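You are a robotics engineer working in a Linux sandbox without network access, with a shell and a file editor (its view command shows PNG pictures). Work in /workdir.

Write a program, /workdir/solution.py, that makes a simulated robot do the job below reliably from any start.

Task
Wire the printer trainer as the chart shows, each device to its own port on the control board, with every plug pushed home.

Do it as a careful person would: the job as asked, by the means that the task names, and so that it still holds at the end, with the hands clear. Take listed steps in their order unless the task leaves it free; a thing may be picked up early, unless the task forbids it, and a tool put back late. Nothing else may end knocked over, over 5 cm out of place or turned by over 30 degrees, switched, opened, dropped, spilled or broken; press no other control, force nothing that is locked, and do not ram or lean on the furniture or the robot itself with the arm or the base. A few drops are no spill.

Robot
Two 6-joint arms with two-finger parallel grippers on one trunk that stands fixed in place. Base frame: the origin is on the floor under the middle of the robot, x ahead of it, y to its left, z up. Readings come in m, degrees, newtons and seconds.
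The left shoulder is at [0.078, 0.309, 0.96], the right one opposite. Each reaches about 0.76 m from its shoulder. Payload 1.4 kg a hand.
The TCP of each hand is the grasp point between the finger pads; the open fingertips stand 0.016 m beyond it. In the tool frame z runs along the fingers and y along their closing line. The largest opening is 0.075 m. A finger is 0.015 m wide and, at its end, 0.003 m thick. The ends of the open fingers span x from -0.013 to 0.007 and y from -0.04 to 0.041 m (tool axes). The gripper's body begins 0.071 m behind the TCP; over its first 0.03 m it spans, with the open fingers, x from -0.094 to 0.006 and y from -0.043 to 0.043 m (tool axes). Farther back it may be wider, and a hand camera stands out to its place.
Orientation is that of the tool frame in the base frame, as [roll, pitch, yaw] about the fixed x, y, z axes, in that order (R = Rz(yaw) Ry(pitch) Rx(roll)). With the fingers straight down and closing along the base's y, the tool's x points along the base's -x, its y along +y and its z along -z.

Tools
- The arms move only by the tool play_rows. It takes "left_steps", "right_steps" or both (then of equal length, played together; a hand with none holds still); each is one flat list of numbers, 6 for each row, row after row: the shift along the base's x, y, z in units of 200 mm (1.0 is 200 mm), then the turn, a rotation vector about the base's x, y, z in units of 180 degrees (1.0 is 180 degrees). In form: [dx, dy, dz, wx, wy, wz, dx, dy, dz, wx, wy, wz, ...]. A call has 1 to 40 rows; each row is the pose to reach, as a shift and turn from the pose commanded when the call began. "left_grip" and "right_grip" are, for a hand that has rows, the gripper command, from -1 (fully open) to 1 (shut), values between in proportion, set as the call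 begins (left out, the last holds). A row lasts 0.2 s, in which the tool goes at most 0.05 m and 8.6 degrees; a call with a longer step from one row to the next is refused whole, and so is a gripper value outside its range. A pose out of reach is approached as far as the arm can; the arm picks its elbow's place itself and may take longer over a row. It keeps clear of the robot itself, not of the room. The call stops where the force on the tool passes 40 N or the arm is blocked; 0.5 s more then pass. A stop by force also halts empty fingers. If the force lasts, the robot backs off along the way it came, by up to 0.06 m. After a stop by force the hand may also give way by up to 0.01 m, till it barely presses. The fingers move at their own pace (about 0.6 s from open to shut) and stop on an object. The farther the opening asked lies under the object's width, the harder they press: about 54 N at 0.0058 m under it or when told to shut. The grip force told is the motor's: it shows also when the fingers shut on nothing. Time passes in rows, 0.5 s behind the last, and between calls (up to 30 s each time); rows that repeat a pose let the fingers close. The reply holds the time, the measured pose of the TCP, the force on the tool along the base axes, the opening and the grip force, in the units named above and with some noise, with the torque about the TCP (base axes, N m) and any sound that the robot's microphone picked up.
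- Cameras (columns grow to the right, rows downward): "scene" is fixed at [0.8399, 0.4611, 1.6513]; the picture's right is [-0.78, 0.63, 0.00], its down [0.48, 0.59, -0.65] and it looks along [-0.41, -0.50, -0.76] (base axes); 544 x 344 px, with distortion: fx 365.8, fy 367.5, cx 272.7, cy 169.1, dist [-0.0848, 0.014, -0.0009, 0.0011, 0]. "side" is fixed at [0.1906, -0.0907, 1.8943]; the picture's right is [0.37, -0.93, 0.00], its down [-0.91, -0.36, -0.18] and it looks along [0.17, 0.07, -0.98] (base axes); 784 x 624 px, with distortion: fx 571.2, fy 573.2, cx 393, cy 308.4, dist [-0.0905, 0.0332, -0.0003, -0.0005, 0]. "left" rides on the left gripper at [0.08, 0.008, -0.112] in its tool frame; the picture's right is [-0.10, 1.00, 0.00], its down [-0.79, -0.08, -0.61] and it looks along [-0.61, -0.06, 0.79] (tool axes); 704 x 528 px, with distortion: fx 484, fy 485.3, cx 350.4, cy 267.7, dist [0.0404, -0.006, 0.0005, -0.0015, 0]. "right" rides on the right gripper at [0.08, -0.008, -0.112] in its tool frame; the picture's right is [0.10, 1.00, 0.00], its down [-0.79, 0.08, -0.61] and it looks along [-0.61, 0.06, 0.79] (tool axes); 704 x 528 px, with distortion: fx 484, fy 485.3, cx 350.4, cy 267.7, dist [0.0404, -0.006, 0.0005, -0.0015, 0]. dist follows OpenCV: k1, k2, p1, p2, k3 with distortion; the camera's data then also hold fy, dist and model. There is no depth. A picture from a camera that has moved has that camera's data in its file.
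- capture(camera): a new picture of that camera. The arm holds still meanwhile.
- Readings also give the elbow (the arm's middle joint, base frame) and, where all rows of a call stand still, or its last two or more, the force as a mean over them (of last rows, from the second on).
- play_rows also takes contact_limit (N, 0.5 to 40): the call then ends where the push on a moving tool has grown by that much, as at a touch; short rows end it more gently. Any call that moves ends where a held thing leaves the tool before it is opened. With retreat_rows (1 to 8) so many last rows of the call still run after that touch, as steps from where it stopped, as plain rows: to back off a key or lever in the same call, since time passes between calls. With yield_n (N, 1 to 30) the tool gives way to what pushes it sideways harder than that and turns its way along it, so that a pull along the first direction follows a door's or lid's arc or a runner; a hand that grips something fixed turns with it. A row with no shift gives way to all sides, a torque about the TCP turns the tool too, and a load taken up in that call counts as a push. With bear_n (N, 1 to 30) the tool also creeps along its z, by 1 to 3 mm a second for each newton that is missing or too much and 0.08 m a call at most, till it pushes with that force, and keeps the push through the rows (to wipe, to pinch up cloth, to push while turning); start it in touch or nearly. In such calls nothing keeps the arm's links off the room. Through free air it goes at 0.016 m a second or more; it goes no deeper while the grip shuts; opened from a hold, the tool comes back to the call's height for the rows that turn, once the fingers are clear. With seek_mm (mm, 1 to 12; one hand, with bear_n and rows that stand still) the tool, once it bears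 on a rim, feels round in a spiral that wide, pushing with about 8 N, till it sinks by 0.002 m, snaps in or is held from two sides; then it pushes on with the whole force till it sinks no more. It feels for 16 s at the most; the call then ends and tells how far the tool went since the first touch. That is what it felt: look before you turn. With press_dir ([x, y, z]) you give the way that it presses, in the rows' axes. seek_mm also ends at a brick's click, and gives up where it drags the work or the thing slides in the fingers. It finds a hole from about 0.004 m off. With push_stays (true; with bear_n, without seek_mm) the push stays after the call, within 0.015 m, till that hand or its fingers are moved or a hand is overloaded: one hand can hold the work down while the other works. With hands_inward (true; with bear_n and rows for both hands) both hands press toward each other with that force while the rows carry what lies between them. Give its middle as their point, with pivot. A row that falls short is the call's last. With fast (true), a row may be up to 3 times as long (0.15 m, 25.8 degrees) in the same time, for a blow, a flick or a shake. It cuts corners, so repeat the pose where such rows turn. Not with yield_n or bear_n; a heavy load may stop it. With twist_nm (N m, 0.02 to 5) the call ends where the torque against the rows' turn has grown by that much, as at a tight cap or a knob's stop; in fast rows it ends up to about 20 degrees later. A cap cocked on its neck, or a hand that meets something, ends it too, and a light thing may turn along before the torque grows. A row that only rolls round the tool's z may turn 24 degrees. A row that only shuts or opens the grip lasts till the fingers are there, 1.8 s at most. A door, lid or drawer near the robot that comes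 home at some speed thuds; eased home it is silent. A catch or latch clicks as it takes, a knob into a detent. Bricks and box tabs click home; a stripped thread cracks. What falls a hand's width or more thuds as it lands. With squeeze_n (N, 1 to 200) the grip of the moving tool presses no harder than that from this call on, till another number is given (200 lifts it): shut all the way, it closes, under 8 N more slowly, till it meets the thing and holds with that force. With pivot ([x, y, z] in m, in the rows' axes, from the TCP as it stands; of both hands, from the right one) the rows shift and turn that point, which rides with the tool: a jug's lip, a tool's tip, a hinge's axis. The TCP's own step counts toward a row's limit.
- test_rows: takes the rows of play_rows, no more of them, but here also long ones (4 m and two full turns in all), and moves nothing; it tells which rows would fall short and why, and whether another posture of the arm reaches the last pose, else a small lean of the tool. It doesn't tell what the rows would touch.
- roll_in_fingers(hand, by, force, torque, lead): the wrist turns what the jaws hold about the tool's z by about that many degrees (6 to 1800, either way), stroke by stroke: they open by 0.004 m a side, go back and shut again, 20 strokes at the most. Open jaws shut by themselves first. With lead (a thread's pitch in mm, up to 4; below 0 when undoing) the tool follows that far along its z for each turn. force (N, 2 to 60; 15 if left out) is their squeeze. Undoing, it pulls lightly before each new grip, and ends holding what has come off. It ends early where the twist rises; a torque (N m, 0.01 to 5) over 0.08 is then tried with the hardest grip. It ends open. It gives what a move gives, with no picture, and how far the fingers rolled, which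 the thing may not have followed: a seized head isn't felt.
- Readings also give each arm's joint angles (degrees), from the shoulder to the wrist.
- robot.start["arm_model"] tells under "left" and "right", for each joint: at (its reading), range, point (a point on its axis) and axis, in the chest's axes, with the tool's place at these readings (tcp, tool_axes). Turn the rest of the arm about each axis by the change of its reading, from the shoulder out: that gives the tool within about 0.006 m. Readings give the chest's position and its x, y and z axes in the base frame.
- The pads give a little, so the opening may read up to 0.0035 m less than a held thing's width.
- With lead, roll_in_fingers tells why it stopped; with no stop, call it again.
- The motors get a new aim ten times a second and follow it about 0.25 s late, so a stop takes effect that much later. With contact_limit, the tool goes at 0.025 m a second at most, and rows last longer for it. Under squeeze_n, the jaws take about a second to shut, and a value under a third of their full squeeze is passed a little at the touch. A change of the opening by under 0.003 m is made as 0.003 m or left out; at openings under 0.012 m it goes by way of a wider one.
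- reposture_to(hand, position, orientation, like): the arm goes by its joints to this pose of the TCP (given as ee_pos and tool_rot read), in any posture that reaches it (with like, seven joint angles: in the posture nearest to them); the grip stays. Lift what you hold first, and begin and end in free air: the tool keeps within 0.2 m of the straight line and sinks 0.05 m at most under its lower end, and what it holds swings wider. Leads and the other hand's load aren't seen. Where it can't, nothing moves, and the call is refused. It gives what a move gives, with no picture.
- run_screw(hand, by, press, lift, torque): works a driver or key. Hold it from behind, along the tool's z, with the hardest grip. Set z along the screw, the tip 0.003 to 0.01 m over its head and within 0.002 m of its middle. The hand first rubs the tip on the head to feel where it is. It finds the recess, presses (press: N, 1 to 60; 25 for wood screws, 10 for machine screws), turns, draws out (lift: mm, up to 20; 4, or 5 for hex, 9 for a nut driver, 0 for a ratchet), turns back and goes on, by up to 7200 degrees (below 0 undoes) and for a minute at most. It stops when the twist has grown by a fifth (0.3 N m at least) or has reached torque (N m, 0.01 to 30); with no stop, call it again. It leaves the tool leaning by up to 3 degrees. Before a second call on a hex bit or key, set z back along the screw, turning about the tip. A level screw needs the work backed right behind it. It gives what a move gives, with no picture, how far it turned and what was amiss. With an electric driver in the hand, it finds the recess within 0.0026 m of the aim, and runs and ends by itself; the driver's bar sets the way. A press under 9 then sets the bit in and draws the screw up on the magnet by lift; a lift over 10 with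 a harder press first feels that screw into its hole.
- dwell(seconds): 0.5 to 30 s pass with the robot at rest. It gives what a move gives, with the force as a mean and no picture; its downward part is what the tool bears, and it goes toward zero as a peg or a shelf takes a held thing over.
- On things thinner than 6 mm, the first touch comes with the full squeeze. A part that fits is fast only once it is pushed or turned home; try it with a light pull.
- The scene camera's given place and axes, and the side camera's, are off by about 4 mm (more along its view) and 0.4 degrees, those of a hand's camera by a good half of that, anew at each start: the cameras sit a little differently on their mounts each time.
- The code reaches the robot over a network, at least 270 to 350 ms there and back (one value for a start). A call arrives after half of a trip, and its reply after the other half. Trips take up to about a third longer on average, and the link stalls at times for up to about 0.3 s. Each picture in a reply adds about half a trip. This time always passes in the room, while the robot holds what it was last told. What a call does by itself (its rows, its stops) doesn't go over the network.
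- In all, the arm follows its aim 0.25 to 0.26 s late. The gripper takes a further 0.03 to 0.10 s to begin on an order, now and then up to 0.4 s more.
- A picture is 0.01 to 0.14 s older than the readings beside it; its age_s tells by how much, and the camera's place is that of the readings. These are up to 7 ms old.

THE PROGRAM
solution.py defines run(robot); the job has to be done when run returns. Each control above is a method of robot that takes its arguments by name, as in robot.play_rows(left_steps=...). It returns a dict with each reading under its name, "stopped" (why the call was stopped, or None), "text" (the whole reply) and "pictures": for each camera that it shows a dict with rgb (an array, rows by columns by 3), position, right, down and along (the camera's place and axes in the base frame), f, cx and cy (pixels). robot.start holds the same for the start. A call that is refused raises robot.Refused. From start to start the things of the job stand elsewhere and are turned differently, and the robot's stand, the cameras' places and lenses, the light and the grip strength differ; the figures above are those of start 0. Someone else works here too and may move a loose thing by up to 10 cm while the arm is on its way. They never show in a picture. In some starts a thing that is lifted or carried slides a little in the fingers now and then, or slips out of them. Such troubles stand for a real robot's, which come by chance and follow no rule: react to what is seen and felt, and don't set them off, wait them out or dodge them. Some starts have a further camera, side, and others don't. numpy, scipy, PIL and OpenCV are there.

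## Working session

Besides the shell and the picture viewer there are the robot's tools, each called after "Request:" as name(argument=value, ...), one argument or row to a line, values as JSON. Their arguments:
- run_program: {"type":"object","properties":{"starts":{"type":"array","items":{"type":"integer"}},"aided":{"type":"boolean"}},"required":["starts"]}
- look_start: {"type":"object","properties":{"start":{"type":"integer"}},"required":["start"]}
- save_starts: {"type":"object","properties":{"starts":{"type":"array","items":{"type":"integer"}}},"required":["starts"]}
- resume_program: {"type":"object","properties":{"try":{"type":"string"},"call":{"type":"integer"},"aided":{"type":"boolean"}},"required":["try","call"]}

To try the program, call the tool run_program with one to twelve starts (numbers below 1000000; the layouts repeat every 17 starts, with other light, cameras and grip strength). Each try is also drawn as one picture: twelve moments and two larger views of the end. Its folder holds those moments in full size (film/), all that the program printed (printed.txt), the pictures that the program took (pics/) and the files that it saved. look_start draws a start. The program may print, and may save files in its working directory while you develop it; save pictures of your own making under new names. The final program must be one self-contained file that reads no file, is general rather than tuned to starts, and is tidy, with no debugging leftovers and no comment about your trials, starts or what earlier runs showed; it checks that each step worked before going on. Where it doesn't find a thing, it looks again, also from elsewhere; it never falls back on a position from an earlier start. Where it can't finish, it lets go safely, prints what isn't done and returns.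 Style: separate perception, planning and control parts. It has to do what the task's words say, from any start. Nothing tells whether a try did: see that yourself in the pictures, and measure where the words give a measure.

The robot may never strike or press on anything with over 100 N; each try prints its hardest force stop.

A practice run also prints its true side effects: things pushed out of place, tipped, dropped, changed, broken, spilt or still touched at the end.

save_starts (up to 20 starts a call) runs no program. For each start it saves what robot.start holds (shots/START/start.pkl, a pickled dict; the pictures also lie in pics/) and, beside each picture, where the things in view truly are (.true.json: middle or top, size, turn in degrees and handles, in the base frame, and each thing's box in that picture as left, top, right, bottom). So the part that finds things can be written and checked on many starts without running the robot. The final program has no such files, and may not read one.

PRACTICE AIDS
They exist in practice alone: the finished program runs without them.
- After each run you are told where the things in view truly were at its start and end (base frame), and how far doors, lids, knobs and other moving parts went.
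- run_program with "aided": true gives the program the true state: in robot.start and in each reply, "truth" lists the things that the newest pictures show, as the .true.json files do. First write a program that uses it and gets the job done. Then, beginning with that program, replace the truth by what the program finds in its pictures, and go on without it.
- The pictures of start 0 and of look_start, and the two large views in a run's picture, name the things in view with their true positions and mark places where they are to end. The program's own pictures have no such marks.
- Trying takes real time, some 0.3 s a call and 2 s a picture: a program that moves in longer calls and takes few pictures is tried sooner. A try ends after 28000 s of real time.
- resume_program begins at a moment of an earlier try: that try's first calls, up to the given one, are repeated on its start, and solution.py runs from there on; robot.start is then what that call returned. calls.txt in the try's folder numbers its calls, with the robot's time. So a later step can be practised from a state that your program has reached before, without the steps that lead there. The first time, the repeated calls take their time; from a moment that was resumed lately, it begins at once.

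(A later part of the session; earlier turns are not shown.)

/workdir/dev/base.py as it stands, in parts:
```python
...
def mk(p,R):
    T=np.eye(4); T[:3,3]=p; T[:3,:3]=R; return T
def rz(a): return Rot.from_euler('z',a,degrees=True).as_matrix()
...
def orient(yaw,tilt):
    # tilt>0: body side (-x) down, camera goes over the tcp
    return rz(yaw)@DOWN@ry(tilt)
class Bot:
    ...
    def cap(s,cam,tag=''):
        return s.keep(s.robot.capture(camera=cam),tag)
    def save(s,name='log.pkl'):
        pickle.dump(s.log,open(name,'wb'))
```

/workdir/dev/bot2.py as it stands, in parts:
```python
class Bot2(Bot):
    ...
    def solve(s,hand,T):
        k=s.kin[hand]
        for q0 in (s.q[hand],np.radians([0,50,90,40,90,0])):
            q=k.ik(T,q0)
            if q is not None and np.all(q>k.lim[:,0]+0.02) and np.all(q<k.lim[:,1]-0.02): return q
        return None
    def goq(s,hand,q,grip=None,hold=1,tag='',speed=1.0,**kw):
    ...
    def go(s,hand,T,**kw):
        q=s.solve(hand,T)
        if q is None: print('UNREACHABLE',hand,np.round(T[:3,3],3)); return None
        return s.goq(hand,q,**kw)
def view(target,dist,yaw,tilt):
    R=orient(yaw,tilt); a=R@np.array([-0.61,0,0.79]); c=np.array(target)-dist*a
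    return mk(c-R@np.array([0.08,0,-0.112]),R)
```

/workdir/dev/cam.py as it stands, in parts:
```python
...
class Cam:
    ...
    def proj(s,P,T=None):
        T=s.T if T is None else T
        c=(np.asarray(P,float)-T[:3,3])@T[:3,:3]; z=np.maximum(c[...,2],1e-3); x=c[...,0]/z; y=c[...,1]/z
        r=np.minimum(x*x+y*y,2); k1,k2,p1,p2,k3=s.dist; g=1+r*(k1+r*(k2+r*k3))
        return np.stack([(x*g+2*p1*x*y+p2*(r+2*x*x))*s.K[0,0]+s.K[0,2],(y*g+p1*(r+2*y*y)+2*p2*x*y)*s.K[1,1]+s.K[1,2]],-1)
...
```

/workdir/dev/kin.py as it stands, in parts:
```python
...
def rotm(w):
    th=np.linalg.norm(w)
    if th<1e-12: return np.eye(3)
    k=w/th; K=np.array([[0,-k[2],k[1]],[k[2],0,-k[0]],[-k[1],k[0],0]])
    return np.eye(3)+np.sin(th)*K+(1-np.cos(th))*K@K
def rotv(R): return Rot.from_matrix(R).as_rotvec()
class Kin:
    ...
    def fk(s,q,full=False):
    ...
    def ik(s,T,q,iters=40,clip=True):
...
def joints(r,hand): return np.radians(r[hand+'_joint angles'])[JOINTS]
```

```bash
cd /workdir; cat > dev/track.py <<'E'
from scipy.ndimage import map_coordinates
PAR=dict(zp=12.,px=135.,py=200.,zb=18.,bx0=-125.,bx1=-35.,by=150.,zport=30.,xport=-56.,pport=40.,zdev=25.,xdev=23.5,pdev=55.,hw4=6.2,hw2=4.2,ht=3.,ow4=11.,ow2=9.,ot=8.,zc=21.,xc=-100.,hc=7.)
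DEVBIG=[1,0,1,1,0,1,0]
def rect(cx,cy,z,hx,hy,sign,step,kind,margin=0.8):
    out=[]
    for ax,(h,o) in enumerate(((hx,hy),(hy,hx))):
        n=max(2,int(round(2*o/step))) if step>0 else int(-step); ts=np.linspace(-o+margin*1.0,o-margin*1.0,n)
        for sg in (-1,1):
            for t in ts:
                p=[cx,cy,z]; p[ax]+=sg*h; p[1-ax]+=t; nn=[0,0,0]; nn[ax]=sg*sign; out.append(p+nn+[kind,sg*(ax+1)])
    return out
def model(p):
    m=rect(0,0,p['zp'],p['px'],p['py'],-1,-40,0,4)+rect((p['bx0']+p['bx1'])/2,0,p['zb'],(p['bx1']-p['bx0'])/2,p['by'],1,-30,1,4)
    for i in range(7):
        y=(3-i)*p['pport']
        m+=rect(p['xport'],y,p['zport'],p['hw4' if i<4 else 'hw2'],p['ht'],1,-4,2,1.2)
        m+=rect(p['xport'],y,p['zport'],p['ow4' if i<4 else 'ow2'],p['ot'],-1,-4,3,2)
        m+=rect(p['xdev'],(3-i)*p['pdev'],p['zdev'],p['hw4' if DEVBIG[i] else 'hw2'],p['ht'],1,-4,4,1.2)
    m=np.array(m); return m[:,:3]/1e3,m[:,3:6],m[:,6].astype(int)
def prep(rgb):
    return np.log(cv2.GaussianBlur(rgb[...,0].astype(np.float32),(0,0),0.7)+12)
def geom(cam,T,P,N,kind):
    uv=cam.proj(P,T); tt=cam.proj(P+np.cross([0,0,1.],N)*5e-4,T)-uv; nn=cam.proj(P+N*5e-4,T)-uv
    n=np.c_[-tt[:,1],tt[:,0]]; n/=np.linalg.norm(n,axis=1)[:,None]+1e-12; n*=np.sign((n*nn).sum(1))[:,None]
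    h,w=cam.rgb.shape[:2]; ok=(uv[:,0]>3)&(uv[:,0]<w-4)&(uv[:,1]>3)&(uv[:,1]<h-4)&(((P-T[:3,3])@T[:3,2])>0.03)
    away=((P-T[:3,3])*N).sum(1)
    ok&=~((kind==3)&(away>0))&~((kind==1)&(away<0))
    return uv,n,ok
def coarse(cam,T,P,N,kind,mask,rad=70,rolls=np.arange(-6,6.1,1.5),shifts=(-0.015,0,0.015)):
    g=cv2.pyrDown(prep(cam.rgb)); gx=cv2.Sobel(g,cv2.CV_32F,1,0)/8; gy=cv2.Sobel(g,cv2.CV_32F,0,1)/8; mg=np.hypot(gx,gy)+1e-6
    r=rad//2; mk_=mask[::2,::2]
    E=[]
    for a in np.arange(16)*np.pi/8:
        e=np.clip(mg/0.12,0,1)*np.clip(((gx*np.cos(a)+gy*np.sin(a))/mg-0.8)*5,0,1)*mk_
        e=cv2.GaussianBlur(cv2.dilate(e.astype(np.float32),np.ones((3,3))),(0,0),1.0); E.append(np.pad(e,2*r+2))
    best=(-1,None)
    for ro in rolls:
      for dz in shifts:
        T2=T@mk([0,0,dz],rz(ro)); uv,n,ok=geom(cam,T2,P,N,kind)
        b=np.round(np.arctan2(n[:,1],n[:,0])/(np.pi/8)).astype(int)%16; acc=np.zeros((2*r+1,2*r+1),np.float32)
        for (u,v),k in zip(np.round(uv[ok]/2).astype(int)+r+2,b[ok]): acc+=E[k][v:v+2*r+1,u:u+2*r+1]
        v,u=np.unravel_index(acc.argmax(),acc.shape)
        if acc.max()>best[0]: best=(acc.max(),T2@mk([0,0,0],rotm(np.array([(v-r)*2/cam.K[0,0],-(u-r)*2/cam.K[0,0],0])/1.15)))
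    return best
def find_edges(g,uv,n,rad,mask):
    t=np.arange(-rad-1,rad+1.01,0.5); pts=uv[:,None]+t[None,:,None]*n[:,None]
    tg=np.c_[-n[:,1],n[:,0]][:,None]
    prof=sum(cv2.remap(g,*(np.moveaxis(pts+k*tg,-1,0).astype(np.float32)),cv2.INTER_LINEAR,borderMode=cv2.BORDER_REPLICATE) for k in (-1,0,1))/3
    d=prof[:,2:]-prof[:,:-2]; tt=t[1:-1]
    pk=(d[:,1:-1]>=d[:,:-2])&(d[:,1:-1]>d[:,2:]); sc=np.where(pk,np.minimum(d[:,1:-1],0.3)*(1-0.5*np.abs(tt[1:-1])/rad),0); i=sc.argmax(1)+1; k=np.arange(len(uv))
    a,b,c=d[k,i-1],d[k,i],d[k,i+1]; off=tt[i]+0.5*0.5*(a-c)/np.minimum(a-2*b+c,-1e-9)
    q=uv+off[:,None]*n; qi=np.clip(np.round(q).astype(int),0,[g.shape[1]-1,g.shape[0]-1])
    return q,(sc.max(1)>0.03)&mask[qi[:,1],qi[:,0]]
def nudge(T,x): return mk(T[:3,3]+x[:3],rotm(x[3:])@T[:3,:3])
def refine(cam,T,P,N,kind,mask,rads=(12,8,6,4,3,2,2),g=None):
    g=prep(cam.rgb) if g is None else g
    for rad in rads:
        uv,n,ok=geom(cam,T,P,N,kind); idx=np.flatnonzero(ok); q,f=find_edges(g,uv[idx],n[idx],rad,mask); idx=idx[f]; q=q[f]
        for _ in range(4):
            res=lambda x:((cam.proj(P[idx],nudge(T,x))-q)*n[idx]).sum(1)
            r0=res(np.zeros(6)); J=np.stack([(res(np.eye(6)[j]*1e-5)-r0)/1e-5 for j in range(6)],1)
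            w=1/(1+(r0/(0.2*rad))**2); T=nudge(T,-np.linalg.solve(J.T@(J*w[:,None])+np.diag([1e4]*3+[100]*3),J.T@(w*r0)))
    return T,idx,q,n[idx],r0
def open_mask(hand):
    m=np.ones((528,704),np.uint8)
    if hand=='right': pl=[[(228,180),(240,190),(212,425),(362,430),(362,498),(474,500),(470,250),(482,203),(498,203),(545,265),(704,400),(704,528),(0,528),(0,385),(170,240)]]
    else: pl=[[(215,200),(235,235),(232,495),(350,495),(350,425),(495,418),(466,185),(485,178),(535,235),(704,370),(704,528),(0,528),(0,410),(160,265)]]
    cv2.fillPoly(m,[np.array(p) for p in pl],0); return m>0
E
cat > dev/t3.py <<'E'
for f in ['base','kin','cam','track']: exec(open(f'dev/{f}.py').read())
np.set_printoptions(precision=2,suppress=True,linewidth=200)
log=pickle.load(open('runs/003_start0/log.pkl','rb')); B=mk([0.5106,-0.1907,0.74],rz(0.14))
P,N,kind=model(PAR); out=[]; ims=[]
for tag,r in log:
    if 'qcmd' in r: last=r
    for h,p in r.get('pictures',{}).items():
        cam=Cam(p); T0=np.linalg.inv(B)@cam.T; m=open_mask(h)
        s,T=coarse(cam,T0,P,N,kind,m); T,idx,q,n,r0=refine(cam,T,P,N,kind,m)
        good=(np.abs(r0)<1.5).sum()
        print(h,int(s),len(idx),good,(T[:3,3]-T0[:3,3])*1e3,np.degrees(rotv(T[:3,:3]@T0[:3,:3].T)))
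        im=cam.rgb.copy(); uv,_,ok=geom(cam,T,P,N,kind)
        for u in uv[ok]: cv2.circle(im,tuple(np.round(u).astype(int)),1,(255,0,0),-1)
        ims.append(im); out.append((h,p,T,good,last))
pickle.dump(out,open('/tmp/views.pkl','wb'))
cv2.imwrite('/tmp/a.png',cv2.resize(np.vstack([np.hstack(ims[i:i+4]) for i in range(0,16,4)]),None,fx=0.6,fy=0.6,interpolation=cv2.INTER_AREA)[...,::-1])
E
python3 dev/t3.py
```

```text
right 252 262 246 [-1.82 -5.2  -9.92] [-3.08 -1.33  4.11]
right 229 290 279 [11.14  9.27  1.44] [-2.86  0.13  4.4 ]
right 242 289 282 [11.99  3.43  2.08] [-2.64  0.19  3.97]
right 192 285 251 [11.44  8.79  1.25] [-2.75 -0.84  4.31]
right 192 203 194 [  2.57 -10.36  -7.48] [-3.62 -0.81  3.39]
right 221 270 270 [-13.11  -1.54 -14.27] [-2.41 -2.68  4.34]
right 248 336 321 [-15.29   1.74 -13.74] [-2.73 -1.55  4.54]
right 156 194 177 [-12.1    2.74  -9.73] [-2.94  0.27  4.21]
right 14 13 13 [-0.88  7.51 13.08] [-2.75  5.57  4.04]
right 24 22 22 [-7.33 -0.59 13.35] [-3.75 -0.66  3.4 ]
right 42 47 47 [-14.87   7.72 -10.23] [-5.22  0.8   5.2 ]
left 85 94 90 [ -9.94 -20.69 -14.97] [ 2.36 -3.61  0.19]
left 302 366 354 [ -1.97  -6.61 -11.38] [ 1.04 -2.99 -1.34]
left 310 360 331 [-1.23 -5.11 -9.66] [ 1.28 -3.18 -0.99]
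left 248 261 255 [ 3.17 -6.17  1.06] [ 1.87 -1.23 -0.85]
left 46 50 50 [12.38 29.65 -4.93] [-6.88  4.32 -2.34]
```

View /tmp/a.png

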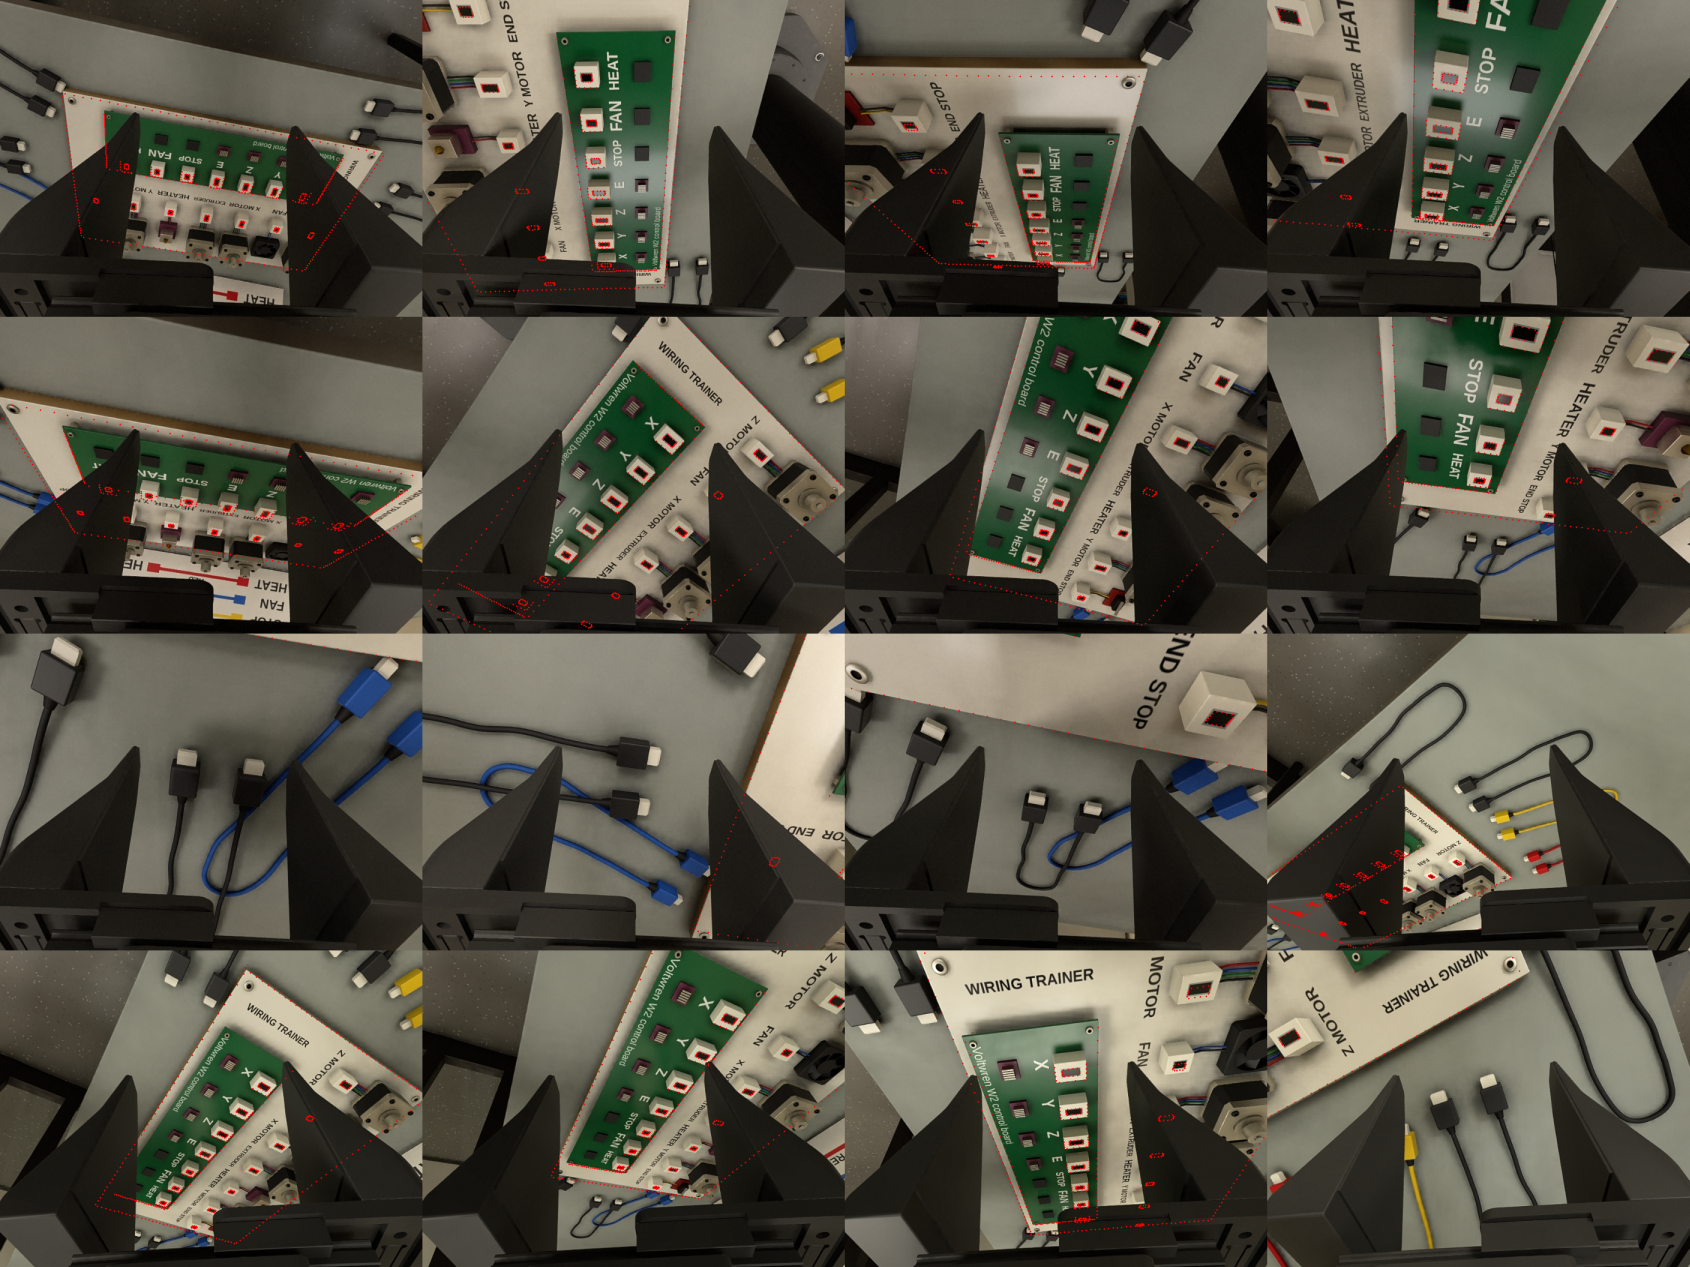

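```bash
cd /workdir; cat > dev/t4.py <<'E'
for f in ['base','kin','cam','track']: exec(open(f'dev/{f}.py').read())
from scipy.optimize import least_squares
np.set_printoptions(precision=2,suppress=True,linewidth=200)
V=[v for v in pickle.load(open('/tmp/views.pkl','rb')) if v[3]>150]
cams=[Cam(v[1]) for v in V]; Ts=[v[2] for v in V]; masks=[open_mask(v[0]) for v in V]
G=[cv2.GaussianBlur(c.rgb[...,0].astype(np.float32),(0,0),0.6)/100 for c in cams]
keys=[k for k in PAR if k not in('zp','pport','zc','xc','hc')]; p=dict(PAR)
for it in range(5):
    P,N,kind=model(p); obs=[]
    for i,c in enumerate(cams):
        Ts[i],idx,q,n,r0=refine(c,Ts[i],P,N,kind,masks[i],rads=(6,4,4) if it<3 else (3,2),g=G[i]); obs.append((idx,q,n))
    def res(x):
        pp=dict(p); pp.update(zip(keys,x)); P=model(pp)[0]
        return np.concatenate([((c.proj(P[o[0]],nudge(T,x[len(keys)+6*i:len(keys)+6*i+6]*1e-3))-o[1])*o[2]).sum(1) for i,(c,T,o) in enumerate(zip(cams,Ts,obs))])
    s=least_squares(res,np.r_[[p[k] for k in keys],np.zeros(6*len(V))],loss='soft_l1',f_scale=0.4,max_nfev=15)
    p.update(zip(keys,s.x)); Ts=[nudge(T,s.x[len(keys)+6*i:len(keys)+6*i+6]*1e-3) for i,T in enumerate(Ts)]
    print(np.median(np.abs(s.fun)),{k:round(float(v),2) for k,v in p.items()})
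kk=np.concatenate([kind[o[0]] for o in obs])
for k in range(5): print(k,np.percentile(np.abs(s.fun[kk==k]),[50,80,95]))
pickle.dump([(v[0],v[1],T,v[3],v[4]) for v,T in zip(V,Ts)],open('/tmp/views2.pkl','wb'))
E
python3 dev/t4.py
```

```text
0.15074447269315694 {'zp': 12.0, 'px': 136.0, 'py': 199.82, 'zb': 21.65, 'bx0': -126.22, 'bx1': -35.95, 'by': 149.88, 'zport': 34.36, 'xport': -57.14, 'pport': 40.0, 'zdev': 28.78, 'xdev': 22.07, 'pdev': 55.01, 'hw4': 6.33, 'hw2': 4.25, 'ht': 3.16, 'ow4': 10.87, 'ow2': 8.85, 'ot': 8.11, 'zc': 21.0, 'xc': -100.0, 'hc': 7.0}
0.11312956920803646 {'zp': 12.0, 'px': 135.17, 'py': 199.94, 'zb': 22.13, 'bx0': -125.25, 'bx1': -35.19, 'by': 150.02, 'zport': 34.78, 'xport': -56.24, 'pport': 40.0, 'zdev': 28.79, 'xdev': 22.85, 'pdev': 55.02, 'hw4': 6.32, 'hw2': 4.23, 'ht': 3.15, 'ow4': 10.85, 'ow2': 8.83, 'ot': 8.1, 'zc': 21.0, 'xc': -100.0, 'hc': 7.0}
0.10502288843817233 {'zp': 12.0, 'px': 135.1, 'py': 199.95, 'zb': 22.15, 'bx0': -125.18, 'bx1': -35.12, 'by': 150.02, 'zport': 34.81, 'xport': -56.18, 'pport': 40.0, 'zdev': 28.82, 'xdev': 22.9, 'pdev': 55.02, 'hw4': 6.31, 'hw2': 4.23, 'ht': 3.15, 'ow4': 10.85, 'ow2': 8.83, 'ot': 8.11, 'zc': 21.0, 'xc': -100.0, 'hc': 7.0}
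0.10488660218885529 {'zp': 12.0, 'px': 135.12, 'py': 199.95, 'zb': 22.14, 'bx0': -125.2, 'bx1': -35.14, 'by': 150.02, 'zport': 34.8, 'xport': -56.2, 'pport': 40.0, 'zdev': 28.83, 'xdev': 22.88, 'pdev': 55.01, 'hw4': 6.31, 'hw2': 4.23, 'ht': 3.15, 'ow4': 10.85, 'ow2': 8.83, 'ot': 8.11, 'zc': 21.0, 'xc': -100.0, 'hc': 7.0}
0.10412140318888277 {'zp': 12.0, 'px': 135.12, 'py': 199.95, 'zb': 22.14, 'bx0': -125.2, 'bx1': -35.15, 'by': 150.02, 'zport': 34.8, 'xport': -56.21, 'pport': 40.0, 'zdev': 28.82, 'xdev': 22.87, 'pdev': 55.01, 'hw4': 6.31, 'hw2': 4.23, 'ht': 3.15, 'ow4': 10.85, 'ow2': 8.83, 'ot': 8.11, 'zc': 21.0, 'xc': -100.0, 'hc': 7.0}
0 [0.07 0.16 0.33]
1 [0.07 0.18 0.35]
2 [0.13 0.29 0.46]
3 [0.18 0.42 0.6 ]
4 [0.11 0.28 0.5 ]
```

```bash
cd /workdir; sed -i 's/^PAR=.*/PAR=dict(zp=12.,px=135.,py=200.,zb=22.1,bx0=-125.1,bx1=-35.05,by=150.,zport=34.75,xport=-56.1,pport=40.,zdev=28.8,xdev=22.95,pdev=55.,hw4=6.3,hw2=4.25,ht=3.15,ow4=10.85,ow2=8.85,ot=8.1,zc=21.,xc=-100.,hc=7.)/' dev/track.py
cat > dev/e3.py <<'E'
def run(robot):
    b=Bot2(robot); rng=np.random.default_rng(0)
    c=np.array([0.51,-0.19,0.765]); n=0
    while n<40:
        t=c+[rng.uniform(-0.07,0.02),rng.uniform(-0.15,0.15),0]; T=view(t,rng.uniform(0.19,0.3),rng.choice([-90,0,90])+rng.uniform(-30,30),rng.uniform(-25,35))
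        if T[2,3]<0.83 or (T@[-0.094,0,-0.071,1])[2]<0.84 or T[0,3]>0.55: continue
        q=b.solve('right',T)
        if q is None: continue
        if min(b.kin['right'].fk(b.q['right']+(q-b.q['right'])*a)[2,3] for a in np.linspace(0,1,9))<0.825: continue
        b.goq('right',q,hold=3); b.cap('right'); n+=1
        if n%8==0:
            for k in range(2):
                b.goq('right',q,hold=1); b.cap('right')
    b.save()
E
cat dev/base.py dev/kin.py dev/bot2.py dev/e3.py > solution.py
```

```text
(no output)
```

Request:
run_program(
  starts=[0,17],
)

```text
start 0: the program ran to its end; ended at 213 s after 100 calls; force stops 0; side effects: none; picture: runs/004_start0/film.png
truly, at the start (base frame, m): black lead middle [0.337, 0.077, 0.743]; black plug middle [0.322, -0.02, 0.746], turned -177.0 degrees; black plug middle [0.362, -0.018, 0.746], turned -177.0 degrees; black lead middle [0.347, -0.504, 0.743]; black plug middle [0.368, -0.407, 0.746], turned -23.0 degrees; black plug middle [0.405, -0.423, 0.746], turned -23.0 degrees; black lead middle [0.469, 0.168, 0.743]; black plug middle [0.435, 0.076, 0.746], turned 171.0 degrees; black plug middle [0.474, 0.069, 0.746], turned 171.0 degrees; black lead middle [0.491, -0.567, 0.744]; black plug middle [0.472, -0.47, 0.746], turned 0.0 degrees; black plug middle [0.512, -0.47, 0.746], turned 0.0 degrees; yellow lead middle [0.568, 0.162, 0.743]; yellow plug middle [0.515, 0.079, 0.746], turned 159.0 degrees; yellow plug middle [0.552, 0.065, 0.746], turned 159.0 degrees; blue lead middle [0.535, -0.504, 0.743]
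truly, at the end (base frame, m): black lead middle [0.337, 0.077, 0.743]; black plug middle [0.322, -0.02, 0.746], turned -177.0 degrees; black plug middle [0.362, -0.018, 0.746], turned -177.0 degrees; black lead middle [0.347, -0.504, 0.743]; black plug middle [0.368, -0.407, 0.746], turned -23.0 degrees; black plug middle [0.405, -0.423, 0.746], turned -23.0 degrees; black lead middle [0.469, 0.168, 0.743]; black plug middle [0.435, 0.076, 0.746], turned 171.0 degrees; black plug middle [0.474, 0.069, 0.746], turned 171.0 degrees; black lead middle [0.491, -0.567, 0.744]; black plug middle [0.472, -0.47, 0.746], turned 0.0 degrees; black plug middle [0.512, -0.47, 0.746], turned 0.0 degrees; yellow lead middle [0.568, 0.162, 0.743]; yellow plug middle [0.515, 0.079, 0.746], turned 159.0 degrees; yellow plug middle [0.552, 0.065, 0.746], turned 159.0 degrees; blue lead middle [0.535, -0.504, 0.743]
   0.6  0.9] q [ -7.  33.  90.  57.  85. -89.] F [-5.4, 0.8, -0.2] gap 0.0749 None []
 right t 147.8 err [-6.4 -4.6  4.8] dq [-0.1 -1.5  1.4  0.7  0.5 -1.1] q [ 14.  36.  87.  50.  82. -50.] F [-5.3, -2.1, 0.2] gap 0.0749 None []
 right t 150.9 err [ 0.7  3.1 -2.8] dq [ 0.2  1.6 -1.3  1.1 -1.  -1.1] q [  4.  11. 121.  33.  84. -21.] F [5.0, 1.8, -0.3] gap 0.0749 None []
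 right t 156.1 err [ 2.3 -6.3  3.2] dq [-0.4 -1.3  0.9 -0.8  1.4 -0.8] q [ 8. 53. 73. 57. 61. 85.] F [-6.7, -1.1, 0.9] gap 0.0749 None []
 right t 158.9 err [ 5.  -0.7 -6.2] dq [-0.5  1.6 -0.9 -0.6 -0.8 -0.8] q [ 9. 34. 84. 62. 86. 93.] F [5.8, -0.1, 0.1] gap 0.0749 None []
 right t 162.8 err [ 1.8 -3.8  3.3] dq [-0.3 -1.1  0.7 -0.5  1.   0.9] q [10. 54. 61. 83. 81. 24.] F [-9.1, -1.4, 0.4] gap 0.0749 None []
 right t 164.8 err [ 1.9 -3.6  3.3] dq [-0.3 -1.1  0.6 -0.4  1.   0.9] q [10. 54. 61. 83. 81. 24.] F [-8.4, -2.0, -0.3] gap 0.0749 None []
 right t 166.7 err [ 2.  -3.5  3.3] dq [-0.3 -1.   0.6 -0.4  1.   0.9] q [10. 54. 61. 83. 81. 24.] F [-8.7, -1.8, 0.1] gap 0.0749 None []
 right t 172.1 err [-3.  -0.1 -9.9] dq [-0.3  1.4 -0.8  0.7 -1.4  0.8] q [ 20.  51.  65.  68. 115. -80.] F [6.4, 2.8, 0.0] gap 0.0749 None []
 right t 175.5 err [ 0.3 -2.5  9.3] dq [ 0.1 -1.9  1.3 -0.8  1.   0.6] q [   6.   58.   46.   80.   76. -104.] F [-10.4, -0.7, -1.9] gap 0.0749 None []
 right t 179.2 err [ -2.7  -0.  -13.6] dq [-0.3  1.9 -0.8  1.1 -1.3 -0.7] q [ 16.  46.  76.  61. 124. -86.] F [8.5, 2.6, -1.3] gap 0.0749 None []
 right t 185.9 err [ 2.1 -3.6  6.7] dq [-0.3 -1.5  1.2 -0.8  0.7 -0.8] q [ 30.  50.  65.  69. 108. 105.] F [-5.9, -4.1, 0.4] gap 0.0749 None []
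 right t 192.4 err [ -0.7   2.  -11.5] dq [ 0.4  1.9 -0.5 -0.2  0.3  1.1] q [ 18.  46.  69.  69. 109. -77.] F [8.0, 2.6, -0.7] gap 0.0749 None []
 right t 195.2 err [ 2.7 -6.   4.7] dq [-0.6 -1.3  1.3 -1.1  0.8 -1. ] q [ 19.  54.  62.  74. 104. -54.] F [-7.0, -4.2, -0.9] gap 0.0749 None []
 right t 201.6 err [  0.   -0.5 -14. ] dq [ 0.3  2.  -0.6 -0.2  1.3 -0.8] q [-7. 44. 66. 74. 65. 80.] F [9.5, -2.0, 0.0] gap 0.0749 None []
 right t 208.1 err [0.3 1.7 5.2] dq [-0.2 -1.2  0.5 -0.3 -1.   0.8] q [ 20.  57.  59.  77. 103. -48.] F [-2.8, 0.2, 0.7] gap 0.0749 None []
 right t 209.9 err [0.3 1.8 5.2] dq [-0.2 -1.2  0.5 -0.3 -1.   0.7] q [ 20.  57.  59.  77. 103. -48.] F [-2.9, -1.7, 0.7] gap 0.0749 None []
 right t 211.8 err [0.3 1.8 5.1] dq [-0.2 -1.2  0.5 -0.3 -0.9  0.7] q [ 20.  57.  59.  77. 103. -48.] F [-2.8, -1.3, 0.0] gap 0.0749 None []

start 17: the program ran to its end; ended at 201 s after 100 calls; force stops 0; side effects: none; picture: runs/004_start17/film.png
truly, at the start (base frame, m): black lead middle [0.337, 0.077, 0.743]; black plug middle [0.322, -0.02, 0.746], turned -177.0 degrees; black plug middle [0.362, -0.018, 0.746], turned -177.0 degrees; black lead middle [0.347, -0.504, 0.743]; black plug middle [0.368, -0.407, 0.746], turned -23.0 degrees; black plug middle [0.405, -0.423, 0.746], turned -23.0 degrees; black lead middle [0.469, 0.168, 0.743]; black plug middle [0.435, 0.076, 0.746], turned 171.0 degrees; black plug middle [0.474, 0.069, 0.746], turned 171.0 degrees; black lead middle [0.491, -0.567, 0.744]; black plug middle [0.472, -0.47, 0.746], turned 0.0 degrees; black plug middle [0.512, -0.47, 0.746], turned 0.0 degrees; yellow lead middle [0.568, 0.162, 0.743]; yellow plug middle [0.515, 0.079, 0.746], turned 159.0 degrees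; yellow plug middle [0.552, 0.065, 0.746], turned 159.0 degrees; blue lead middle [0.535, -0.504, 0.743]
truly, at the end (base frame, m): black lead middle [0.337, 0.077, 0.743]; black plug middle [0.322, -0.02, 0.746], turned -177.0 degrees; black plug middle [0.362, -0.018, 0.746], turned -177.0 degrees; black lead middle [0.347, -0.504, 0.743]; black plug middle [0.368, -0.407, 0.746], turned -23.0 degrees; black plug middle [0.405, -0.423, 0.746], turned -23.0 degrees; black lead middle [0.469, 0.168, 0.743]; black plug middle [0.435, 0.076, 0.746], turned 171.0 degrees; black plug middle [0.474, 0.069, 0.746], turned 171.0 degrees; black lead middle [0.491, -0.567, 0.744]; black plug middle [0.472, -0.47, 0.746], turned 0.0 degrees; black plug middle [0.512, -0.47, 0.746], turned 0.0 degrees; yellow lead middle [0.568, 0.162, 0.743]; yellow plug middle [0.515, 0.079, 0.746], turned 159.0 degrees; yellow plug middle [0.552, 0.065, 0.746], turned 159.0 degrees; blue lead middle [0.535, -0.504, 0.743]
1.2 -0.8  0.6  1. ] q [ -7.  33.  90.  57.  85. -89.] F [-6.2, 0.9, -0.3] gap 0.075 None []
 right t 140.6 err [-6.  -2.2  4.4] dq [ 0.3 -1.3  1.2  0.7  0.7 -0.7] q [ 14.  36.  87.  50.  82. -50.] F [-5.7, -1.3, 0.6] gap 0.075 None []
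 right t 143.5 err [-1.1  4.  -2.7] dq [ 0.4  0.9 -0.5  0.6 -0.8 -0.7] q [  4.  11. 121.  33.  84. -21.] F [4.8, 1.0, 0.0] gap 0.075 None []
 right t 148.4 err [ 1.2 -6.   3.6] dq [-0.4 -1.3  0.9 -0.5  1.4 -0.9] q [ 8. 53. 73. 57. 61. 85.] F [-8.3, -1.0, 1.0] gap 0.075 None []
 right t 151.1 err [ 5.1 -0.5 -5.1] dq [-0.5  1.5 -1.  -0.5 -0.8 -0.9] q [ 9. 34. 84. 62. 86. 93.] F [6.8, 0.1, 0.2] gap 0.075 None []
 right t 154.8 err [ 1.8 -4.4  3.9] dq [-0.4 -1.6  1.3 -1.   0.9  0.8] q [10. 54. 61. 83. 81. 24.] F [-9.9, -1.9, -0.9] gap 0.075 None []
 right t 156.5 err [ 1.9 -4.2  3.9] dq [-0.4 -1.6  1.2 -1.   0.9  0.8] q [10. 54. 61. 83. 81. 24.] F [-9.0, -2.0, -0.4] gap 0.075 None []
 right t 158.2 err [ 2.  -4.1  3.9] dq [-0.4 -1.6  1.2 -1.   0.9  0.8] q [10. 54. 61. 83. 81. 24.] F [-9.0, -2.6, -0.8] gap 0.075 None []
 right t 163.3 err [-4.1 -1.  -8. ] dq [-0.4  0.9 -0.3  0.7 -1.3  0.7] q [ 20.  51.  65.  68. 115. -80.] F [5.2, 1.6, -1.5] gap 0.075 None []
 right t 166.4 err [ 2.7 -1.  10.2] dq [ 0.2 -1.7  1.1 -1.1  1.   0.8] q [   6.   58.   46.   80.   76. -104.] F [-7.1, -0.1, -1.0] gap 0.075 None []
 right t 169.7 err [ -2.5  -0.4 -13.9] dq [-0.3  1.9 -0.8  0.7 -1.4 -0.7] q [ 16.  46.  76.  61. 124. -86.] F [8.0, 3.1, -1.7] gap 0.075 None []
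 right t 176.3 err [ 1.6 -3.5  7.1] dq [-0.1 -1.5  1.1 -0.6  1.1 -0.7] q [ 30.  50.  65.  69. 108. 105.] F [-8.2, -5.5, -1.5] gap 0.075 None []
 right t 182.6 err [  0.8   2.1 -11.3] dq [ 0.4  2.1 -0.8 -0.3  0.4  1. ] q [ 18.  46.  69.  69. 109. -77.] F [7.2, 2.9, -0.9] gap 0.075 None []
 right t 185.1 err [ 1.9 -4.7  4. ] dq [-0.3 -1.   1.  -0.7  0.9 -0.8] q [ 19.  54.  62.  74. 104. -54.] F [-7.6, -3.9, 0.2] gap 0.075 None []
 right t 191.3 err [ -0.5  -0.4 -13.4] dq [ 0.3  1.7 -0.2 -0.3  1.2 -0.8] q [-7. 44. 66. 74. 65. 80.] F [10.2, -1.6, 0.1] gap 0.075 None []
 right t 197.4 err [-0.4  2.2  4.2] dq [-0.3 -1.4  0.9 -0.8 -1.2  1.1] q [ 20.  56.  59.  77. 103. -48.] F [-5.2, -2.5, 0.5] gap 0.075 None []
 right t 199.1 err [-0.3  2.3  4.2] dq [-0.2 -1.4  0.9 -0.8 -1.2  1.1] q [ 20.  56.  59.  77. 103. -48.] F [-4.7, -2.3, 0.6] gap 0.075 None []
 right t 200.8 err [-0.3  2.3  4.1] dq [-0.2 -1.4  0.9 -0.8 -1.2  1.1] q [ 20.  56.  59.  77. 103. -48.] F [-4.7, -1.6, 1.0] gap 0.075 None []
```

```bash
ls /workdir/runs
```

```text
002_start0
003_start0
004_start0
004_start17
```

```bash
cd /workdir; cat > dev/t5.py <<'E'
for f in ['base','kin','cam','track']: exec(open(f'dev/{f}.py').read())
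import sys
B=mk([0.5106,-0.1907,0.74],rz(0.14)); P,N,kind=model(PAR)
for run in ['004_start0','004_start17']:
  out=[]
  for tag,r in pickle.load(open(f'runs/{run}/log.pkl','rb')):
    if 'qcmd' in r: last=r
    for h,p in r.get('pictures',{}).items():
        cam=Cam(p); T0=np.linalg.inv(B)@cam.T; m=open_mask(h)
        s,T=coarse(cam,T0,P,N,kind,m); T,idx,q,n,r0=refine(cam,T,P,N,kind,m)
        T,idx,q,n,r0=refine(cam,T,P,N,kind,m,rads=(2,2),g=cv2.GaussianBlur(cam.rgb[...,0].astype(np.float32),(0,0),0.6)/100)
        out.append(({k:v for k,v in p.items() if k!='rgb'},T,(np.abs(r0)<0.7).sum(),last))
  print([int(o[2]) for o in out]); pickle.dump(out,open(f'/tmp/{run}.pkl','wb'))
E
python3 dev/t5.py
cat > dev/t6.py <<'E'
for f in ['base','kin','cam','track']: exec(open(f'dev/{f}.py').read())
from scipy.optimize import least_squares
np.set_printoptions(precision=2,suppress=True,linewidth=200)
st=pickle.load(open('shots/0/start.pkl','rb')); k=Kin(st,'right'); B=mk([0.5106,-0.1907,0.74],rz(0.14))
a=np.array([-0.6095,0.061,0.7905]); ri=np.array([0.0995,0.995,0]); U,_,Vt=np.linalg.svd(np.c_[ri,np.cross(a,ri),a]); TC=mk([0.08,-0.008,-0.112],U@Vt)
def grav(q):
    T,J,P=k.fk(q,True); A=J[3:].T
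    coms=[(P[1]+P[2])/2,(P[2]+P[3])/2,(P[3]+P[4])/2,(T@[-0.044,0,-0.11,1])[:3]]; ms=[1.47,0.98,0.47,1.0]; first=[1,2,3,5]
    return np.array([sum(m*np.cross(c-P[j],[0,0,-9.81])@A[j] for c,m,f in zip(coms,ms,first) if j<=f) for j in range(6)])
for run in ['004_start0','004_start17']:
  V=[v for v in pickle.load(open(f'/tmp/{run}.pkl','rb')) if v[2]>130]
  Q=[k.ik(Cam(v[0]).T@np.linalg.inv(TC),joints(v[3],'right'),clip=False) for v in V]
  print('settle',np.degrees(np.std([q-joints(v[3],'right') for q,v in zip(Q,V)],0)),np.degrees(np.mean([q-joints(v[3],'right') for q,v in zip(Q,V)],0)))
  G=[grav(q) for q in Q]; D=[np.tanh((v[3]['qcmd']-q)/0.005) for v,q in zip(V,Q)]
  for use in ['o','og','ogd','ogs','ogsd','ogsdc']:
    def res(x,full=False):
        out=[]
        for v,q,g,d in zip(V,Q,G,D):
            qq=q+np.radians(x[:6]+('g' in use)*x[6:12]*g+('d' in use)*x[12:18]*d+('s' in use)*x[18:24]*np.tanh(g/0.05))
            T=np.linalg.inv(nudge(B,np.r_[x[24:27]*1e-3,0,0,np.radians(x[27])]))@k.fk(qq)@TC@nudge(np.eye(4),np.r_[x[28:31]*1e-3,np.radians(x[31:34])]*('c' in use))
            pt=np.array([0,0,0.14,1]); out.append(np.r_[((T-v[1])@pt)[:3]*1e3,np.degrees(rotv(T[:3,:3]@v[1][:3,:3].T))*3])
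        return np.array(out) if full else np.r_[np.ravel(out),x*np.r_[[0.1]*24,[0.1]*4,[0.3]*3,[1]*3]]
    s=least_squares(res,np.zeros(34),loss='soft_l1'); r=res(s.x,True)
    print(use,'rms',r.std(0)/[1,1,1,3,3,3],'\n   off',s.x[:6],'g',s.x[6:12],'d',s.x[12:18],'\n   s',s.x[18:24],'B',s.x[24:28],'c',s.x[28:])
E
python3 dev/t6.py
```

```text
[238, 244, 248, 286, 316, 187, 286, 223, 222, 220, 187, 230, 143, 102, 237, 258, 174, 249, 250, 250, 273, 246, 190, 234, 368, 246, 189, 204, 203, 204, 246, 241, 327, 279, 304, 164, 307, 208, 208, 212, 221, 314, 201, 317, 264, 212, 235, 214, 213, 213]
[254, 250, 241, 285, 321, 180, 290, 218, 216, 220, 183, 229, 139, 243, 225, 246, 176, 242, 241, 239, 283, 251, 184, 238, 380, 244, 182, 224, 220, 225, 230, 245, 324, 273, 312, 152, 300, 218, 221, 222, 223, 309, 194, 312, 257, 212, 237, 241, 238, 239]
settle [0.06 0.09 0.21 0.12 0.06 0.06] [ 0.04  0.21 -0.25 -0.03 -0.03  0.14]
o rms [2.3  2.9  1.03 0.15 0.18 0.21] 
   off [ 1.05  0.45 -0.26  0.29  2.83 -3.48] g [ 0.  0. -0. -0.  0.  0.] d [ 0. -0. -0.  0. -0.  0.] 
   s [-0. -0. -0. -0.  0. -0.] B [-3.05 -0.88 -0.01  0.26] c [0. 0. 0. 0. 0. 0.]
og rms [2.24 2.85 0.9  0.16 0.13 0.21] 
   off [ 1.04  0.35 -0.64  0.39  2.84 -3.51] g [ 0.   -0.    0.07  0.74  1.   -0.12] d [ 0.  0. -0.  0. -0.  0.] 
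   s [ 0. -0.  0.  0.  0. -0.] B [-3.38 -0.95  0.75  0.27] c [0. 0. 0. 0. 0. 0.]
ogd rms [2.   2.69 0.73 0.16 0.13 0.07] 
   off [ 1.05  0.17 -1.49  0.75  2.82 -3.56] g [ 0.    0.03  0.16  0.62  0.63 -0.05] d [-0.18 -0.1  -0.03 -0.15 -0.14 -0.12] 
   s [-0.  0.  0. -0.  0. -0.] B [-2.61 -0.79  1.78  0.33] c [0. 0. 0. 0. 0. 0.]
ogs rms [2.2  2.84 0.85 0.18 0.12 0.21] 
   off [ 1.04  0.25 -0.12  0.23  2.85 -3.53] g [ 0.   -0.01  0.01  0.21  1.87 -0.12] d [-0. -0. -0.  0.  0. -0.] 
   s [ 0.    0.25 -0.12  0.14 -0.15 -2.46] B [-3.33 -0.94 -0.08  0.28] c [0. 0. 0. 0. 0. 0.]
ogsd rms [1.89 2.68 0.65 0.18 0.14 0.07] 
   off [ 1.05  0.22 -0.55  0.48  2.83 -3.62] g [-0.    0.01  0.11 -0.36  1.48 -0.05] d [-0.18 -0.09  0.   -0.16 -0.14 -0.12] 
   s [ 0.    0.22 -0.55  0.26 -0.15 -1.01] B [-2.52 -0.78  0.47  0.38] c [0. 0. 0. 0. 0. 0.]
ogsdc rms [0.3  0.41 0.27 0.1  0.08 0.05] 
   off [ 1.12 -0.66  0.32  1.12  2.81 -3.66] g [ 0.    0.07 -0.14  0.53  0.34 -0.04] d [-0.25 -0.06  0.02 -0.09 -0.09 -0.11] 
   s [-0.   -0.66  0.32  0.08 -0.06 -0.8 ] B [-4.54 -1.19  4.51  0.25] c [-2.08  1.03  3.19 -0.03 -0.13  0.28]
settle [0.07 0.15 0.28 0.14 0.04 0.07] [-0.03 -0.13  0.38 -0.25 -0.03  0.04]
o rms [1.17 1.5  0.58 0.18 0.22 0.22] 
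   off [ 1.1  -0.66  1.11  0.04  2.77 -3.73] g [-0.  0. -0.  0.  0.  0.] d [-0.  0. -0.  0. -0.  0.] 
   s [-0.  0.  0. -0. -0. -0.] B [-6.79 -1.57 -0.62  0.36] c [0. 0. 0. 0. 0. 0.]
og rms [1.1  1.4  0.52 0.15 0.19 0.22] 
   off [ 1.12 -2.54  2.    1.03  2.79 -3.71] g [-0.    0.1  -0.24  0.93  0.41 -0.13] d [-0.  0. -0.  0. -0.  0.] 
   s [-0.  0. -0. -0.  0. -0.] B [-8.21 -1.76  6.07  0.36] c [0. 0. 0. 0. 0. 0.]
ogd rms [0.9  0.79 0.32 0.14 0.18 0.08] 
   off [ 1.18 -2.48  1.1   1.16  2.79 -3.65] g [ 0.    0.12 -0.12  0.79  0.14 -0.06] d [-0.24 -0.06  0.02 -0.09 -0.07 -0.09] 
   s [-0. -0.  0.  0.  0. -0.] B [-7.48 -1.67  5.85  0.33] c [0. 0. 0. 0. 0. 0.]
ogs rms [1.1  1.39 0.52 0.15 0.19 0.22] 
   off [ 1.12 -1.26  1.01  1.02  2.78 -3.72] g [-0.    0.1  -0.25  0.87  0.22 -0.13] d [ 0. -0.  0.  0. -0.  0.] 
   s [ 0.   -1.26  1.01  0.02  0.04 -2.68] B [-8.22 -1.76  6.    0.36] c [0. 0. 0. 0. 0. 0.]
ogsd rms [0.9  0.79 0.32 0.14 0.18 0.08] 
   off [ 1.18 -1.22  0.59  1.12  2.78 -3.65] g [-0.    0.12 -0.13  0.63  0.02 -0.06] d [-0.24 -0.06  0.02 -0.09 -0.07 -0.09] 
   s [-0.   -1.22  0.59  0.04  0.02 -1.14] B [-7.47 -1.67  5.63  0.33] c [0. 0. 0. 0. 0. 0.]
ogsdc rms [0.37 0.44 0.33 0.13 0.08 0.05] 
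   off [ 1.21 -0.93  0.22  1.31  2.82 -3.67] g [ 0.    0.1  -0.1   0.63  0.4  -0.06] d [-0.24 -0.09 -0.01 -0.1  -0.09 -0.09] 
   s [-0.   -0.93  0.22  0.06 -0.05 -1.12] B [-6.15 -1.48  6.02  0.29] c [-0.75 -0.57 -1.19 -0.05  0.07  0.21]
```

```bash
cd /workdir; cat > dev/e4.py <<'E'
import sys
def run(robot):
    sys.stdout=open('out.txt','w')
    b=Bot2(robot)
    b.go('right',mk([0.45,-0.13,0.90],orient(0,0)),hold=3)
    b.go('left',mk([0.42,0.25,0.92],orient(-90,-30)))
    b.go('left',mk([0.45,0.06,0.90],orient(-90,-52)),hold=3); b.cap('left')
    b.go('right',mk([0.45,-0.13,0.90],orient(90,0)),hold=3,grip=0.55); b.cap('left'); b.cap('right')
    b.go('right',mk([0.45,-0.17,0.90],orient(-90,0)),hold=3); b.cap('left')
    b.go('right',mk([0.45,-0.13,0.90],orient(0,0)),hold=3); b.cap('left')
    b.go('right',mk([0.47,-0.08,0.88],orient(0,0)),hold=3); b.cap('left')
    b.go('right',mk([0.45,-0.08,0.88],orient(90,0)),hold=3); b.cap('left')
    b.go('left',mk([0.35,0.35,0.95],orient(-30,0)))
    b.go('right',mk([0.47,-0.2,0.83],orient(90,-15)),hold=3)
    q0=b.q['right'].copy()
    for sg in (1,-1,-1,1):
        for k in range(12):
            b.goq('right',b.q['right']+sg*np.radians(0.25)*np.array([0.5,1,-1,1,1,1]),hold=1)
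    b.save(); sys.stdout.flush()
E
cat dev/base.py dev/kin.py dev/bot2.py dev/e4.py > solution.py
```

```text
(no output)
```

Request:
run_program(
  starts=[0],
)

```text
start 0: the program ran to its end; ended at 103 s after 65 calls; force stops 0; side effects: none; picture: runs/005_start0/film.png
truly, at the start (base frame, m): black lead middle [0.337, 0.077, 0.743]; black plug middle [0.322, -0.02, 0.746], turned -177.0 degrees; black plug middle [0.362, -0.018, 0.746], turned -177.0 degrees; black lead middle [0.347, -0.504, 0.743]; black plug middle [0.368, -0.407, 0.746], turned -23.0 degrees; black plug middle [0.405, -0.423, 0.746], turned -23.0 degrees; black lead middle [0.469, 0.168, 0.743]; black plug middle [0.435, 0.076, 0.746], turned 171.0 degrees; black plug middle [0.474, 0.069, 0.746], turned 171.0 degrees; black lead middle [0.491, -0.567, 0.744]; black plug middle [0.472, -0.47, 0.746], turned 0.0 degrees; black plug middle [0.512, -0.47, 0.746], turned 0.0 degrees; yellow lead middle [0.568, 0.162, 0.743]; yellow plug middle [0.515, 0.079, 0.746], turned 159.0 degrees; yellow plug middle [0.552, 0.065, 0.746], turned 159.0 degrees; blue lead middle [0.535, -0.504, 0.743]
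truly, at the end (base frame, m): black lead middle [0.337, 0.077, 0.743]; black plug middle [0.322, -0.02, 0.746], turned -177.0 degrees; black plug middle [0.362, -0.018, 0.746], turned -177.0 degrees; black lead middle [0.347, -0.504, 0.743]; black plug middle [0.368, -0.407, 0.746], turned -23.0 degrees; black plug middle [0.405, -0.423, 0.746], turned -23.0 degrees; black lead middle [0.469, 0.168, 0.743]; black plug middle [0.435, 0.076, 0.746], turned 171.0 degrees; black plug middle [0.474, 0.069, 0.746], turned 171.0 degrees; black lead middle [0.491, -0.567, 0.744]; black plug middle [0.472, -0.47, 0.746], turned 0.0 degrees; black plug middle [0.512, -0.47, 0.746], turned 0.0 degrees; yellow lead middle [0.568, 0.162, 0.743]; yellow plug middle [0.515, 0.079, 0.746], turned 159.0 degrees; yellow plug middle [0.552, 0.065, 0.746], turned 159.0 degrees; blue lead middle [0.535, -0.504, 0.743]
```

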